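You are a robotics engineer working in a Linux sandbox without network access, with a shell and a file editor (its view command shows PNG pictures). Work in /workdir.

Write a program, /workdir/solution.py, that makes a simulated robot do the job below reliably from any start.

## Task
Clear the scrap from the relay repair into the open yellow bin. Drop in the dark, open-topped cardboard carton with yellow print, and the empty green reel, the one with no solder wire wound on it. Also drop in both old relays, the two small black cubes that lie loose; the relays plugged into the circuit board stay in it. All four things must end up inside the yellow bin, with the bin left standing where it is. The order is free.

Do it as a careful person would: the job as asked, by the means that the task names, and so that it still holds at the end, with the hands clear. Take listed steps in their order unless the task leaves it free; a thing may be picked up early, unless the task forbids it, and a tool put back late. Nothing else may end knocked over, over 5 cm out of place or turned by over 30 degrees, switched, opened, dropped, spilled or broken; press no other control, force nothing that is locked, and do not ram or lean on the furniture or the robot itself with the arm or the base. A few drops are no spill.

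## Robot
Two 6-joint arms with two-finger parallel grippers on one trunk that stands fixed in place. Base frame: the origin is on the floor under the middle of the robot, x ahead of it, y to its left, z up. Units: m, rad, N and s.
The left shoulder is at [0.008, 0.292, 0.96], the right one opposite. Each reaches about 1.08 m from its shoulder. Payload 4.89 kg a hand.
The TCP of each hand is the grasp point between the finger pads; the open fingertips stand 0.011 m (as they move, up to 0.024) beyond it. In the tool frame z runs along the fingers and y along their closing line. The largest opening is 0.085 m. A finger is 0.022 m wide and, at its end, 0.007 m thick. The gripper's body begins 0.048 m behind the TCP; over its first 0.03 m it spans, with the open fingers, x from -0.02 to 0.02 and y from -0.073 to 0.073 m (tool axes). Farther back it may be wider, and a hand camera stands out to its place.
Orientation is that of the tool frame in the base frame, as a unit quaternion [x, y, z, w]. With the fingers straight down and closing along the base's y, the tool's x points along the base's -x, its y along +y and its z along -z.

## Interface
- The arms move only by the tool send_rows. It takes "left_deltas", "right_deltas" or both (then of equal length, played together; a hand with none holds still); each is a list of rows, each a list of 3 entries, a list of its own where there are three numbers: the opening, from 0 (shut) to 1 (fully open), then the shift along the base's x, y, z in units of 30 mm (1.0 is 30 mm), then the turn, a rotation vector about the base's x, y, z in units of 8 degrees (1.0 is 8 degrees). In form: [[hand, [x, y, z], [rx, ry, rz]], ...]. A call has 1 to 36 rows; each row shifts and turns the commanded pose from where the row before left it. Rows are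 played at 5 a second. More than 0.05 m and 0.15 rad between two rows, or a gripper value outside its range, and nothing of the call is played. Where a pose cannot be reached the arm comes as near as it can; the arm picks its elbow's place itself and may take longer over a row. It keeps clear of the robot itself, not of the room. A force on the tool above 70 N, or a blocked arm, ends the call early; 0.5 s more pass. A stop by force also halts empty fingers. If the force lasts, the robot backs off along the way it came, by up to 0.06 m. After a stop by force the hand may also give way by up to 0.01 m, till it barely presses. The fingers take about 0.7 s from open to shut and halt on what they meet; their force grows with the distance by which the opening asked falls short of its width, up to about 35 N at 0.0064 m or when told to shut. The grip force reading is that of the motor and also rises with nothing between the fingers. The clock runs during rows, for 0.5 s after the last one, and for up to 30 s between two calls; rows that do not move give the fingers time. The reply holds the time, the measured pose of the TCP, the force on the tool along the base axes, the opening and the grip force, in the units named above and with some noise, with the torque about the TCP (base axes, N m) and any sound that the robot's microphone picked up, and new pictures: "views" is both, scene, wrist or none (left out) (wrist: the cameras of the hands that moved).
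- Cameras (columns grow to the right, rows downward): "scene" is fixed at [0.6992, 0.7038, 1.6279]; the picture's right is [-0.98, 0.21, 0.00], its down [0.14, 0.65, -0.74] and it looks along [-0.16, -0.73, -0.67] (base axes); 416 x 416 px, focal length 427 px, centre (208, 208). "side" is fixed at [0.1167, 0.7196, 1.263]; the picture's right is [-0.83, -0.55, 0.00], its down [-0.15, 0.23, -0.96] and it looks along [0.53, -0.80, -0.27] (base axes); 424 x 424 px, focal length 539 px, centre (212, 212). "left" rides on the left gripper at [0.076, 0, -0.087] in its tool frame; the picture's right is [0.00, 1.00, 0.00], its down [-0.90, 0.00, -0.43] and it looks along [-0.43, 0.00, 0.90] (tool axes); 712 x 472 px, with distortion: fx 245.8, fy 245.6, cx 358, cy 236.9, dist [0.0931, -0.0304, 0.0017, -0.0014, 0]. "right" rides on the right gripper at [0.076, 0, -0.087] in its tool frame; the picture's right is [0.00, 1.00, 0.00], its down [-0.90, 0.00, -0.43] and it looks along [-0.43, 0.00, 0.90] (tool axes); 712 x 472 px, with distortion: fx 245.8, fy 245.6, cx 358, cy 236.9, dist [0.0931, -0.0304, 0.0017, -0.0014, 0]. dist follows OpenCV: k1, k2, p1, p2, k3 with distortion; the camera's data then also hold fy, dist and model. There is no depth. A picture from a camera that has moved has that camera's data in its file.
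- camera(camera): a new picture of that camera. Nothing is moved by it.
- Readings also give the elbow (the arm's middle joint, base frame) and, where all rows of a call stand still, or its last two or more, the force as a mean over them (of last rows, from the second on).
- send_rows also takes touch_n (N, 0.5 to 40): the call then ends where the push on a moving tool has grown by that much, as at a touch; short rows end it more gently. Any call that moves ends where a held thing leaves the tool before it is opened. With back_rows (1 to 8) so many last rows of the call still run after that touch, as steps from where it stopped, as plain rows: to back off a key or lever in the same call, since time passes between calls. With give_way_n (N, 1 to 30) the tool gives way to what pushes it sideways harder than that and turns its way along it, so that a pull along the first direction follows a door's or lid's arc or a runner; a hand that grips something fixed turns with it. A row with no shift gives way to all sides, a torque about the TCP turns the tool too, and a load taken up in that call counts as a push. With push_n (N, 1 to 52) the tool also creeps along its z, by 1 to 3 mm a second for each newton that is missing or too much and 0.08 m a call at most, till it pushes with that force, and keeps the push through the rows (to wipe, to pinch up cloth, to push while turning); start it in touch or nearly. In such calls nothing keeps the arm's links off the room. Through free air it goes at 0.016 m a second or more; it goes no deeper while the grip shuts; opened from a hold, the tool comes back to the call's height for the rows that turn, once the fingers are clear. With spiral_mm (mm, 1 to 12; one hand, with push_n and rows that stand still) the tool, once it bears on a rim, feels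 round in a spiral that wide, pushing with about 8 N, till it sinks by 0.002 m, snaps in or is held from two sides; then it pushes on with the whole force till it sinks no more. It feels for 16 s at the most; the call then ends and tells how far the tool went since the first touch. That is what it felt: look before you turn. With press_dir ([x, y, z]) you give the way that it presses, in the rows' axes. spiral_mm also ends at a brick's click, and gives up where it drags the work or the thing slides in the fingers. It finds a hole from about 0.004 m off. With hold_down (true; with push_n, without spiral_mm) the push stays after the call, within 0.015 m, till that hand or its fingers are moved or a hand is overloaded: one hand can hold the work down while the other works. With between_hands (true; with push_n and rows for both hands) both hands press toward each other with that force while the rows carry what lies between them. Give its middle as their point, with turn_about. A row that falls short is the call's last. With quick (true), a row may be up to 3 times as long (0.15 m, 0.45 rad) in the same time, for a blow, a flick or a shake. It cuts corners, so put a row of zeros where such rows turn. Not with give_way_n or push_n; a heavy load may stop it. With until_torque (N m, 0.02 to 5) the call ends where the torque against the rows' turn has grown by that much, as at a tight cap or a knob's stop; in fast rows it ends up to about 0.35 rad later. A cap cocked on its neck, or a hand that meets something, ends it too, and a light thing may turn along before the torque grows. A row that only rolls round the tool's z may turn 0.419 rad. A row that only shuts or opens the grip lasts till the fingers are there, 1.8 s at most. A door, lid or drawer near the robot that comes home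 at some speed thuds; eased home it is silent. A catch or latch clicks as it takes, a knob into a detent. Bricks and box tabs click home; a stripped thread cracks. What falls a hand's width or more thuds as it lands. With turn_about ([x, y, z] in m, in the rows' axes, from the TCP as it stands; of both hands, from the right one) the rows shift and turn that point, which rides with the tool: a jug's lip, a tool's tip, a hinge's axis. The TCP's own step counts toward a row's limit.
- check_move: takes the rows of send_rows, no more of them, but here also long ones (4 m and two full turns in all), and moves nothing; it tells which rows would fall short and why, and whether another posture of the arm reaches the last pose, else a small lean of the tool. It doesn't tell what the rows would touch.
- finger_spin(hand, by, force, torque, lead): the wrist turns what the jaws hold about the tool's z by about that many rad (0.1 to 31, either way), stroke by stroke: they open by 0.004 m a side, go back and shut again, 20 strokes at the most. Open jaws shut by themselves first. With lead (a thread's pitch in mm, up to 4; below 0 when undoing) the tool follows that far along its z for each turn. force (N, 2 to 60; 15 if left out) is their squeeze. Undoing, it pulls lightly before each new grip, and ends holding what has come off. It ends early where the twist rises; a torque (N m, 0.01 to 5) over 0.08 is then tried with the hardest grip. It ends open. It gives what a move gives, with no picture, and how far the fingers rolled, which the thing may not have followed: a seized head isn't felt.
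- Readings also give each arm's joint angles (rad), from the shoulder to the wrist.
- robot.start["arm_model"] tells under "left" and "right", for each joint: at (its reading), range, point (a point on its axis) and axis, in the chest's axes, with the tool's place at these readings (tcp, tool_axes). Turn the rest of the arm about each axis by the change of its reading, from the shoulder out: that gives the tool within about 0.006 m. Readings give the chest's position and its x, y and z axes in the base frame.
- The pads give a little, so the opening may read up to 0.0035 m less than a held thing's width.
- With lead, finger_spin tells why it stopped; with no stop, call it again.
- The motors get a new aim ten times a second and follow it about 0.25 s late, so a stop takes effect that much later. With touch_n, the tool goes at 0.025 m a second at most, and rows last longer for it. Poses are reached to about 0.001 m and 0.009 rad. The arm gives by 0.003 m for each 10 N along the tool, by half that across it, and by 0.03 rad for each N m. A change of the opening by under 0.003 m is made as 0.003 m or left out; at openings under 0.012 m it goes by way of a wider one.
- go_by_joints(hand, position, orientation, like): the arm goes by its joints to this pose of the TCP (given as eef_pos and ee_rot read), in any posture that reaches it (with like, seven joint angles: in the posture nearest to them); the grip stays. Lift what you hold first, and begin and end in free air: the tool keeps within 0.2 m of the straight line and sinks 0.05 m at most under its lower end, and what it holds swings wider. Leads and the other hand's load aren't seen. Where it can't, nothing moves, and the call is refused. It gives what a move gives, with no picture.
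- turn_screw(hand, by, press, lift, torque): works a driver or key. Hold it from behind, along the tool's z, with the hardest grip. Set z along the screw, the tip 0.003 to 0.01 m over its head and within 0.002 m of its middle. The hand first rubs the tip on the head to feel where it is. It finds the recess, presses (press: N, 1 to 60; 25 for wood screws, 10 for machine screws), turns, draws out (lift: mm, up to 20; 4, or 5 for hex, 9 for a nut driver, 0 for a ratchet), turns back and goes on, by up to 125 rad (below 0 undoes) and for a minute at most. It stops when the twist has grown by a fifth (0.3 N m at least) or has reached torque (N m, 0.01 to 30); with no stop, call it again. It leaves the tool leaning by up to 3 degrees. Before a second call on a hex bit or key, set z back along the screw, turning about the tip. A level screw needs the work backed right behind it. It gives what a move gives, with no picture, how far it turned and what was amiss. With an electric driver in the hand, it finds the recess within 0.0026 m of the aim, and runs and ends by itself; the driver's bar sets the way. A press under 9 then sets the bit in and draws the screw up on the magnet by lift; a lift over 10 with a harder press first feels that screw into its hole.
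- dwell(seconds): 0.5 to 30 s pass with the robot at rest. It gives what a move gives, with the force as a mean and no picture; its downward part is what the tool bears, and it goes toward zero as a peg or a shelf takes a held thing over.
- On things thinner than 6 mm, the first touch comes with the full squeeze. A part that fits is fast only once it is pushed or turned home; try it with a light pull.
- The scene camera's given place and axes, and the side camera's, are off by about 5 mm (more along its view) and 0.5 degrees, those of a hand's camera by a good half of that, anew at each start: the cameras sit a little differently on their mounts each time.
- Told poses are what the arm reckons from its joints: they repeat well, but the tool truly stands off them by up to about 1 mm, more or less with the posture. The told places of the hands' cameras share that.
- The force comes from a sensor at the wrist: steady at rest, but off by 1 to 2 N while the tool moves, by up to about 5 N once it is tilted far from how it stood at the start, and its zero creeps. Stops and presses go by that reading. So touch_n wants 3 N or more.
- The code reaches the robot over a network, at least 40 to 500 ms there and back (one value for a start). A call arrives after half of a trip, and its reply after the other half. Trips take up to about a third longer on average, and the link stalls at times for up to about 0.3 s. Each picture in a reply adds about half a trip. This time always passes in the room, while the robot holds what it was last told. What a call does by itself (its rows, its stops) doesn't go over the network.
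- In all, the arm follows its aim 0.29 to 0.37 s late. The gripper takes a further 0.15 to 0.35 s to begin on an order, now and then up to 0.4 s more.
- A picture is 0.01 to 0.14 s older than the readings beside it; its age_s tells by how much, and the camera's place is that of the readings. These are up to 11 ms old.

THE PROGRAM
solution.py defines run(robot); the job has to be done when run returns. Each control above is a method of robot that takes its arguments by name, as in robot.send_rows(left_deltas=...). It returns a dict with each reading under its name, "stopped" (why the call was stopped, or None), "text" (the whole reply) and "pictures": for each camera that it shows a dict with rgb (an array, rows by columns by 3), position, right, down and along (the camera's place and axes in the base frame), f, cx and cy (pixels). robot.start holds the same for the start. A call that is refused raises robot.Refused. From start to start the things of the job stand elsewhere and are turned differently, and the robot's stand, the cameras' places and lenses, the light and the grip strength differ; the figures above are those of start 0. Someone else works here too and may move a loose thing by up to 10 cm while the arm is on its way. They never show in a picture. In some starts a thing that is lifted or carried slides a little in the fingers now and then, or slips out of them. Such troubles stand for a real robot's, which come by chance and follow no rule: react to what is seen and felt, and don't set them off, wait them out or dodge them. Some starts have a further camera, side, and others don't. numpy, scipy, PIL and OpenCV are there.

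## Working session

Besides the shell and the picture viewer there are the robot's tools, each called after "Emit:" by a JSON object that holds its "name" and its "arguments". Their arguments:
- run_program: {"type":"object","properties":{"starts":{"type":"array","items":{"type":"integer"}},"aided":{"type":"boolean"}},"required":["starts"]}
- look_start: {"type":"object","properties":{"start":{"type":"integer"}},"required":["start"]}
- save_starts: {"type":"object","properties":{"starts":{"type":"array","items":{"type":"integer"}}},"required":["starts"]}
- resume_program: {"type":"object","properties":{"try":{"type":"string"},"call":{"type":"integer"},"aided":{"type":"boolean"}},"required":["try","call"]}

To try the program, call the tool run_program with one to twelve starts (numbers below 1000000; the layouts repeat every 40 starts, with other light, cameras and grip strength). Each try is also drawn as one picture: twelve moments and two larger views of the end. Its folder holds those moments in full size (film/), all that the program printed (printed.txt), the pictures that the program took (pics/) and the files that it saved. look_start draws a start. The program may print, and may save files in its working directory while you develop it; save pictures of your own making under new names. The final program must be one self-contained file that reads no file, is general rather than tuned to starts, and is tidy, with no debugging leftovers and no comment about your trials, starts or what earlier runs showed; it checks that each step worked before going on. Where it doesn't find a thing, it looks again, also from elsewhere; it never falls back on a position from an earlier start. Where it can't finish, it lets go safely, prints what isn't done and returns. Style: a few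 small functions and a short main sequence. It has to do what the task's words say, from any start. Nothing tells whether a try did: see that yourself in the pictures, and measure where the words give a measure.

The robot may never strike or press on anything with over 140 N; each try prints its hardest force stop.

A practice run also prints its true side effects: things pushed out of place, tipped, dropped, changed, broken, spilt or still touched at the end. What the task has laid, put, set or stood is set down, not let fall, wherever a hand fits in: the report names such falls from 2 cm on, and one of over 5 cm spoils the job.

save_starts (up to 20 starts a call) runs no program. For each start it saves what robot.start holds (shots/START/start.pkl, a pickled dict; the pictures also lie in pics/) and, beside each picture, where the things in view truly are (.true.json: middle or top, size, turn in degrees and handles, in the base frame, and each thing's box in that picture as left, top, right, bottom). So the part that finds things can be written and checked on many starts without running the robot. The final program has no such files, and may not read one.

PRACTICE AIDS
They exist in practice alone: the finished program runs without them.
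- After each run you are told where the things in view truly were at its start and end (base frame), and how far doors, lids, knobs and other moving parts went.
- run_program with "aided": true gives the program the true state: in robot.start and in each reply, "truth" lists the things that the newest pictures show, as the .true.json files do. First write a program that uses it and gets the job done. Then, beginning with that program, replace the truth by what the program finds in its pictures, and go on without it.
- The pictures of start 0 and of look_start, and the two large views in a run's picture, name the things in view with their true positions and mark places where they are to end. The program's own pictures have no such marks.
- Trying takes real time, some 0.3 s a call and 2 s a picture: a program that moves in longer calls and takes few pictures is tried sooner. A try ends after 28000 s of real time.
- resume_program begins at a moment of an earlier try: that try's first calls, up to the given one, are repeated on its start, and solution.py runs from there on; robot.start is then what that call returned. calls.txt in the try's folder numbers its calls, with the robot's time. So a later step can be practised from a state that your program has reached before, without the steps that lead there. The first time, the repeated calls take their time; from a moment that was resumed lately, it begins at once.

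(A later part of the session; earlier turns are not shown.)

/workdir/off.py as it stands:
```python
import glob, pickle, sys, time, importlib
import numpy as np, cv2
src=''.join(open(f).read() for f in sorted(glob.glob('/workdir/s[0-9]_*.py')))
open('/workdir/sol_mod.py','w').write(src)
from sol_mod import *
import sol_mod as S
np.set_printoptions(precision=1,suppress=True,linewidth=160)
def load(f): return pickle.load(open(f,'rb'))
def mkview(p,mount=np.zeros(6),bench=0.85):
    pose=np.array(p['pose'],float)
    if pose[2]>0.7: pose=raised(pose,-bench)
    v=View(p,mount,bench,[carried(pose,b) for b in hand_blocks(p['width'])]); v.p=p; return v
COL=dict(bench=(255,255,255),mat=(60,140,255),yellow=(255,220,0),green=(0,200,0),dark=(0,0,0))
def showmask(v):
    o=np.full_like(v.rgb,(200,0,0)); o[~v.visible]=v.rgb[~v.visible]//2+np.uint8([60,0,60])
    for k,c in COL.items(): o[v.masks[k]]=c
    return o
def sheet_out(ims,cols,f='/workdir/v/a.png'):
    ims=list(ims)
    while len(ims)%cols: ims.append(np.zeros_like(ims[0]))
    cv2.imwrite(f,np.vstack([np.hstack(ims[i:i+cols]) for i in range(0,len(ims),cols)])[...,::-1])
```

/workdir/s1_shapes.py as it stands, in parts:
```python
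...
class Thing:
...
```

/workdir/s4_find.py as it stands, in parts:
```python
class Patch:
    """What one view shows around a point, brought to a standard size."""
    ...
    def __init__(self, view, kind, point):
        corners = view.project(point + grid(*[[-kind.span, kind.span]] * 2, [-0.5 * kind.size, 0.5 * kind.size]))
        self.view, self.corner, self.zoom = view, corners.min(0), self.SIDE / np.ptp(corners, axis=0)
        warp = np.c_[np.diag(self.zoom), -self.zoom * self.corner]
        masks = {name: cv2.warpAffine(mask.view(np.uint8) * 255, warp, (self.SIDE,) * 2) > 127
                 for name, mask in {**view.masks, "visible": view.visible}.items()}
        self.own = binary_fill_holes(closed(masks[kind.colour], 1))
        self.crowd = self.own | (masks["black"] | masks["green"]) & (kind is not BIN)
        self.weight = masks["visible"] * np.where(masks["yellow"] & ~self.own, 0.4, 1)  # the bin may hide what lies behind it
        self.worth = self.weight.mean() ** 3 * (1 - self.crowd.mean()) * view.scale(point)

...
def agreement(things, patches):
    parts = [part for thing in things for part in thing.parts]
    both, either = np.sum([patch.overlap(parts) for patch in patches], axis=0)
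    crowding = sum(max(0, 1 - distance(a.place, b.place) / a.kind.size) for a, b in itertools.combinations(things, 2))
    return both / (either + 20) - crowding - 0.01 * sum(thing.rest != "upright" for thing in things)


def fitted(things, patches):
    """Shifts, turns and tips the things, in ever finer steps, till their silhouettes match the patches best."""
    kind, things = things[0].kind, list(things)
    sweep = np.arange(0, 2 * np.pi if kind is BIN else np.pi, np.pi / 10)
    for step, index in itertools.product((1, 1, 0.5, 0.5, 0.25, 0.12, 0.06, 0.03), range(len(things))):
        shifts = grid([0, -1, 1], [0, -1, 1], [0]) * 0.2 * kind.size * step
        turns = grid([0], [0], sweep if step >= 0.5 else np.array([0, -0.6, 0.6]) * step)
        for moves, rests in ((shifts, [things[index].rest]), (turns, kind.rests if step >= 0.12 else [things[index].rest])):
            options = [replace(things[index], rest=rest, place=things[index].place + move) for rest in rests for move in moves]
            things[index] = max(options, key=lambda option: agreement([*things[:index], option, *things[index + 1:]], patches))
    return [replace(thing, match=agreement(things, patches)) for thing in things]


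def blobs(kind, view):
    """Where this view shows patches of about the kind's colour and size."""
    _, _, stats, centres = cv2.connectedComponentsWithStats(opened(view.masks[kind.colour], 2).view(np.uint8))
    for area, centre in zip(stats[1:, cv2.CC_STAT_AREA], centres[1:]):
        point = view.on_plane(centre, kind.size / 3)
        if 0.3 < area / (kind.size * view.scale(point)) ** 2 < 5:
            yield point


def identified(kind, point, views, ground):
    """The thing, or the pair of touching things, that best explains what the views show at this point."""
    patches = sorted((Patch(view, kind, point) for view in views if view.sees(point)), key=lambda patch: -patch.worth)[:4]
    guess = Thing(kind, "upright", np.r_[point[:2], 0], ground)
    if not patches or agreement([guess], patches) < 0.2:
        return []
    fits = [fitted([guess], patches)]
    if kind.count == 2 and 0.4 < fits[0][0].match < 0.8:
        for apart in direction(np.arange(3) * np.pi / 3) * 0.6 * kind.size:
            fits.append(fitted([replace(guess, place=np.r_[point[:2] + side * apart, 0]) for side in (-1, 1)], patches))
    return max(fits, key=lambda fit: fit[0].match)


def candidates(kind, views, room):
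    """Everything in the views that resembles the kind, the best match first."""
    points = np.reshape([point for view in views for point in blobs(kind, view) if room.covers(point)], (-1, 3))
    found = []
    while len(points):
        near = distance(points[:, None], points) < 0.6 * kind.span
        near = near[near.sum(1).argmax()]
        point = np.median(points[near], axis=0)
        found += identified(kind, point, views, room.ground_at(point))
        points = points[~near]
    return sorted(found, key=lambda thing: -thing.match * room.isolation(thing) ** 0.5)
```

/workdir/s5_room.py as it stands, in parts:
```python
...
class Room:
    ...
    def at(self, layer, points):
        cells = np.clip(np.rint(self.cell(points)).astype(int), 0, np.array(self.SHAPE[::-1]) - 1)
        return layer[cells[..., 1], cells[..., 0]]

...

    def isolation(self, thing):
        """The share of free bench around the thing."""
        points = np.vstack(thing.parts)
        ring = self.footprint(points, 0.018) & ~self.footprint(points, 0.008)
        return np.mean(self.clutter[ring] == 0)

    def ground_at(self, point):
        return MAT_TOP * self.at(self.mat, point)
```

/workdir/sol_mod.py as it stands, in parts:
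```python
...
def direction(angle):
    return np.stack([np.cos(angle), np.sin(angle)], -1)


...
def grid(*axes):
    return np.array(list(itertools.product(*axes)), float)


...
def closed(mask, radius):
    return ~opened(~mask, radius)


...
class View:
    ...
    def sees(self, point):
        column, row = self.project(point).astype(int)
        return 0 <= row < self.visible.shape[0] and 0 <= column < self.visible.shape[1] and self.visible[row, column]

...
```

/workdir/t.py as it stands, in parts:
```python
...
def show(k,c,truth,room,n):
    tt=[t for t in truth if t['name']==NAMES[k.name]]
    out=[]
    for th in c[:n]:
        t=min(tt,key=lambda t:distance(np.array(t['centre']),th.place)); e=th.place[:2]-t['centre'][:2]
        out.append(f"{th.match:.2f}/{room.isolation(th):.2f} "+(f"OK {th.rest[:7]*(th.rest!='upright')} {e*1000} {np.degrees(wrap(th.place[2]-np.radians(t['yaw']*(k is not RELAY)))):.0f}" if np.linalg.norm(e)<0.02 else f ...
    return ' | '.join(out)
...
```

```bash
cd /workdir && python - <<'E'
s=open('s4_find.py').read()
a=s.index("def fitted"); b=s.index("def blobs")
s=s[:a]+'''def fitted(things, patches, steps):
    """Shifts, turns and tips the things, in ever finer steps, till their silhouettes match the patches best."""
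    kind, things = things[0].kind, list(things)
    for step, index in itertools.product(steps, range(len(things))):
        shifts = grid([0, -1, 1], [0, -1, 1], [0]) * 0.2 * kind.size * step
        turns = grid([0], [0], [0, -0.4 * step, 0.4 * step, *np.arange(1, 8) * np.pi / 4 * np.ones(int(step == 0.25))[:, None].T.ravel()[:1].repeat(7)] if False else [0, -0.4 * step, 0.4 * step])
    return things


'''+s[b:]
a=s.index("def fitted"); b=s.index("def blobs")
s=s[:a]+'''def fitted(things, patches, steps):
    """Shifts, turns and tips the things, in ever finer steps, till their silhouettes match the patches best."""
    kind, things = things[0].kind, list(things)
    for step, index in itertools.product(steps, range(len(things))):
        shifts = grid([0, -1, 1], [0, -1, 1], [0]) * 0.2 * kind.size * step
        turns = grid([0], [0], np.arange(16) * np.pi / 8 if step == 0.25 else [0, -0.4 * step, 0.4 * step])
        for moves, rests in ((shifts, [things[index].rest]), (turns, kind.rests)):
            options = [replace(things[index], rest=rest, place=things[index].place + move) for rest in rests for move in moves]
            things[index] = max(options, key=lambda option: agreement([*things[:index], option, *things[index + 1:]], patches))
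    return [replace(thing, match=agreement(things, patches)) for thing in things]


'''+s[b:]
a=s.index("def identified"); b=s.index("def candidates")
s=s[:a]+'''def identified(kind, point, views, ground):
    """The thing, or the pair of touching things, that best explains what the views show at this point."""
    patches = sorted((Patch(view, kind, point) for view in views if view.sees(point)), key=lambda patch: -patch.worth)[:4]
    yaws = np.arange(8 if kind is BIN else 4) * np.pi / 4
    guesses = [[Thing(kind, "upright", np.r_[point[:2], yaw], ground)] for yaw in yaws]
    if not patches or max(agreement(guess, patches) for guess in guesses) < 0.25:
        return []
    if kind.count == 2:
        guesses = guesses[:1] + [[Thing(kind, "upright", np.r_[point[:2] + side * 0.6 * kind.size * direction(yaw), yaw], ground)
                                  for side in (-1, 1)] for yaw in yaws]
    guesses = sorted((fitted(guess, patches, (1, 1, 0.5)) for guess in guesses), key=lambda fit: -fit[0].match)
    fits = [fitted(guess, patches, (0.5, 0.25, 0.25, 0.12, 0.12, 0.06, 0.03)) for guess in guesses[:2] if guess[0].match > 0.5]
    return max(fits, key=lambda fit: fit[0].match, default=[])


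'''+s[b:]
s=s.replace('''        masks = {name: cv2.warpAffine(mask.view(np.uint8) * 255, warp, (self.SIDE,) * 2) > 127
                 for name, mask in {**view.masks, "visible": view.visible}.items()}
        self.own = binary_fill_holes(closed(masks[kind.colour], 1))
        self.crowd = self.own | (masks["black"] | masks["green"]) & (kind is not BIN)
        self.weight = masks["visible"] * np.where(masks["yellow"] & ~self.own, 0.4, 1)  # the bin may hide what lies behind it
''','''        own, visible, yellow = (cv2.warpAffine(mask.view(np.uint8), warp, (self.SIDE,) * 2) > 0
                                for mask in (view.masks[kind.colour], view.visible, view.masks["yellow"]))
        self.own = self.crowd = binary_fill_holes(closed(own, 1))
        self.weight = visible * np.where(yellow & ~self.own, 0.4, 1)  # the bin may hide what lies behind it
''')
s=s.replace("        found += identified(kind, point, views, room.ground_at(point))\n","        if kind is BIN or room.isolation(point, kind.span) > 0.45:\n            found += identified(kind, point, views, room.ground_at(point))\n")
s=s.replace("room.isolation(thing) ** 0.5","room.isolation(thing.place, kind.span) ** 0.5")
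open('s4_find.py','w').write(s)
s=open('s5_room.py').read()
a=s.index("    def isolation"); b=s.index("    def ground_at")
s=s[:a]+'''    def isolation(self, point, radius):
        """The share of free bench on a circle around the point."""
        return np.mean(self.at(self.clutter, point[:2] + radius * direction(np.linspace(0, 2 * np.pi, 60))) == 0)

'''+s[b:]
open('s5_room.py','w').write(s)
E
sed -i 's/room.isolation(th)/room.isolation(th.place,k.span)/' t.py; python t.py | grep -v reel | cut -c1-150
```

```text
runs/007_start114 carve 0.4 edge 0.55
   bin 0.5 1 0.90/1.00 OK  [-0.1 -3.9] -90
      close 0.96/1.00 OK  [-1.3 -2.8] -90
   carton 1.6 8 0.93/0.97 OK  [1.3 0.1] -179 | 0.76/0.83 (1.01,0.43) | 0.73/0.73 (1.01,-0.61)
      close 0.92/0.98 OK  [2.4 0.5] 1 | 0.86/0.63 (1.03,-0.50)
      close 0.95/1.00 OK  [ 0. -1.] 113
   relay 4.1 18 0.90/0.85 OK  [-2.7 -1.5] 142 | 0.90/0.83 OK  [0.7 1.7] 172 | 0.69/0.77 (0.97,-0.11) | 0.70/0.68 (1.06,-0.23)
      close 0.93/0.85 OK  [-1.6 -2.6] 142 | 0.93/0.78 OK  [0.2 0.7] 176 | 0.73/0.80 (0.97,-0.11)
runs/007_start41 carve 0.3 edge 0.4525
   bin 0.3 1 0.95/1.00 OK  [-0.2  2.3] -91
      close 0.97/1.00 OK  [-0.5  1.4] -90
   carton 1.4 9 0.95/1.00 OK  [ 0.2 -2.2] -179 | 0.78/0.83 (0.91,0.43) | 0.74/0.65 (0.93,-0.50)
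      close 0.94/1.00 OK  [ 1.9 -1.9] 180 | 0.91/0.57 (0.81,0.11)
      close 0.93/1.00 OK  [0.5 0. ] 86 | 0.63/0.67 (0.94,0.18)
   relay 4.3 24 0.87/0.82 OK  [1.8 1.7] -8 | 0.87/0.80 OK  [-0.7 -1.1] -35 | 0.71/0.80 (0.87,-0.11) | 0.76/0.67 (0.78,0.71)
      close 0.87/0.87 OK  [1.4 2.5] -180 | 0.87/0.85 OK  [-1.2 -0.6] 146 | 0.79/0.85 (0.82,-0.40)
runs/007_start44 carve 0.4 edge 0.4525
   bin 0.5 1 0.93/1.00 OK  [-4.2  0.1] -90
      close 0.98/1.00 OK  [-2.6 -0.1] -91
   carton 1.9 9 0.89/1.00 OK  [ 0.5 -0.4] -178 | 0.89/1.00 OK  [-0.6 -1.1] 180 | 0.79/0.83 (0.91,0.43)
      close 0.92/1.00 OK  [-0.1  0.3] -179 | 0.82/0.37 (0.80,0.07)
      close 0.94/1.00 OK  [-0.2  0.2] -103
   relay 5.9 26 0.89/0.87 OK  [0.7 2.2] -3 | 0.89/0.83 OK  [-1.7 -1.1] -34 | 0.71/0.87 (0.87,-0.11) | 0.73/0.63 (0.77,0.69)
      close 0.89/0.88 OK  [-1.4 -0.9] -34 | 0.89/0.87 OK  [0.7 2.1] 0 | 0.79/0.92 (0.82,-0.41)
runs/007_start46 carve 0.3 edge 0.55
   bin 0.3 1 0.96/0.93 OK  [-3.8  1.2] -90
      close 0.96/0.93 OK  [-4.3  0.6] -90
   carton 1.5 8 0.93/1.00 OK  [0.  0.7] 0 | 0.77/0.83 (1.01,0.53) | 0.77/0.68 (0.99,-0.53)
      close 0.88/1.00 OK  [ 1.7 -0.3] 0 | 0.69/0.80 (1.06,-0.11)
      close 0.93/1.00 OK  [-1.9  1.2] 62
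   relay 2.4 13 0.89/0.83 OK  [0.3 2.9] 176 | 0.89/0.82 OK  [-3.4 -0.2] 146 | 0.68/0.87 (0.97,-0.01) | 0.68/0.67 (0.88,0.60)
      close 0.90/0.82 OK  [-3.2  0.6] -34 | 0.90/0.80 OK  [-1.3  3.3] -9 | 0.74/0.85 (0.97,-0.01)
runs/007_start49 carve 0.3 edge 0.4525
   bin 0.2 1 0.95/0.98 OK  [0.1 1.5] -90
      close 0.96/0.98 OK  [0.5 1.8] -90
   carton 1.5 9 0.91/1.00 OK  [-0.6 -0.6] -180 | 0.76/0.83 (0.91,0.53) | 0.75/0.78 (0.93,-0.40)
      close 0.91/1.00 OK  [ 0.1 -1.4] 179 | 0.63/0.87 (0.79,-0.49)
      close 0.94/1.00 OK  [0.4 1.6] 140
   relay 2.6 15 0.90/0.85 OK  [1.1 3.4] -7 | 0.90/0.82 OK  [-2.   0.2] -33 | 0.72/0.87 (0.87,-0.01) | 0.60/0.83 (0.81,-0.28)
      close 0.91/0.83 OK  [0.3 3.7] -11 | 0.91/0.82 OK  [-2.4  0.8] -35 | 0.74/1.00 (0.87,-0.19)
runs/007_start56 carve 0.3 edge 0.4525
   bin 0.3 1 0.92/1.00 OK  [-0.1 -1.1] -90
      close 0.95/1.00 OK  [-0.4  0.6] -90
   carton 1.2 8 0.92/1.00 OK  [-0.9 -1.5] -1 | 0.77/0.83 (0.91,0.43) | 0.75/0.67 (0.93,-0.50)
      close 0.94/1.00 OK  [ 1.5 -1.2] 1 | 0.73/0.55 (0.82,0.01)
      close 0.93/1.00 OK  [0.2 1.2] -64
   relay 4.9 27 0.85/0.83 OK  [0.9 2.3] -6 | 0.85/0.82 OK  [-1.8 -0.5] -34 | 0.70/0.77 (0.87,-0.11) | 0.64/0.85 (0.81,-0.39)
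      close 0.92/0.83 OK  [-2.4  0.3] 144 | 0.92/0.80 OK  [0.4 3.2] 176 | 0.80/0.92 (0.82,-0.41)
runs/007_start62 carve 0.3 edge 0.55
   bin 0.4 1 0.93/1.00 OK  [-2.2 -0.3] -90
      close 0.97/1.00 OK  [-5.1  1.3] -89
   carton 2.2 7 0.90/0.98 OK  [-0.2 -2.7] 179 | 0.76/0.83 (1.01,0.53) | 0.73/0.78 (1.02,-0.39)
      close 0.91/0.97 OK  [ 1.2 -2.4] 179 | 0.87/0.72 (1.02,-0.40)
      close 0.92/1.00 OK  [ 0.6 -1.9] -40
   relay 2.8 17 0.89/0.85 OK  [1.3 1.4] 175 | 0.89/0.82 OK  [-2.  -1.8] -42 | 0.70/0.88 (0.92,-0.23) | 0.70/0.87 (0.91,-0.25)
      close 0.90/0.82 OK  [-1.7 -2.4] -36 | 0.90/0.80 OK  [0.2 1.3] -9 | 0.73/0.87 (0.97,-0.01)
runs/007_start73 carve 0.3 edge 0.5025
   bin 0.3 1 0.91/0.93 OK  [ 0.4 -1. ] -90
      close 0.95/0.93 OK  [-0.6 -0.8] -89
   carton 1.6 8 0.90/1.00 OK  [-0.7 -0.1] -179 | 0.75/0.83 (0.96,0.53) | 0.71/0.78 (0.97,-0.39)
      close 0.90/1.00 OK  [ 1.1 -1.3] 178 | 0.72/0.73 (1.00,-0.03)
      close 0.93/1.00 OK  [-1.2 -0.7] 76
   relay 2.7 15 0.88/0.85 OK  [-3.8 -0.6] -30 | 0.88/0.83 OK  [0.1 2.9] -3 | 0.72/0.83 (0.84,0.59) | 0.69/0.77 (0.92,-0.01)
      close 0.93/0.85 OK  [-0.1  2.3] -6 | 0.93/0.85 OK  [-3.1 -0.8] -32 | 0.75/0.77 (0.92,-0.01)
runs/007_start78 carve 0.4 edge 0.4525
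   bin 0.3 1 0.92/1.00 OK  [-1.3 -0.1] -89
      close 0.90/0.97 (0.54,0.15)
   carton 1.5 10 0.95/1.00 OK  [-1.6 -2.7] 179 | 0.78/0.83 (0.91,0.43) | 0.76/0.83 (0.91,0.43)
      close 0.90/1.00 OK  [ 2.4 -3. ] -180 | 0.55/0.70 (0.79,-0.59)
      close 0.92/1.00 OK  [0.6 1.4] -5
   relay 3.7 19 0.84/0.88 OK  [1.1 1. ] -9 | 0.84/0.85 OK  [-2.1 -1.9] -45 | 0.68/0.78 (0.87,-0.11) | 0.63/0.85 (0.81,-0.37)
      close 0.88/0.85 OK  [0.8 2.4] -179 | 0.88/0.83 OK  [-1.3 -1.2] 146 | 0.70/1.00 (0.98,-0.30)
runs/007_start99 carve 0.4 edge 0.455
   bin 0.6 1 0.91/1.00 OK  [-0.1  2.3] -90
      close 0.96/1.00 OK  [0.7 3.2] -91
   carton 2.6 7 0.89/1.00 OK  [-0.8 -0.5] 179 | 0.76/0.83 (0.91,0.48) | 0.92/0.40 (0.87,0.71)
      close 0.90/1.00 OK  [2.3 0.7] 178
      close 0.93/1.00 OK  [1.1 1. ] 85
   relay 4.8 16 0.85/0.83 OK  [1.8 3.5] -9 | 0.85/0.82 OK  [-1.4  0.2] -36 | 0.68/0.77 (0.87,-0.06) | 0.61/0.83 (0.81,-0.33)
      close 0.92/0.85 OK  [0.6 4.9] -3 | 0.92/0.85 OK  [-2.3  1.7] -35 | 0.80/0.90 (0.82,-0.28)
```

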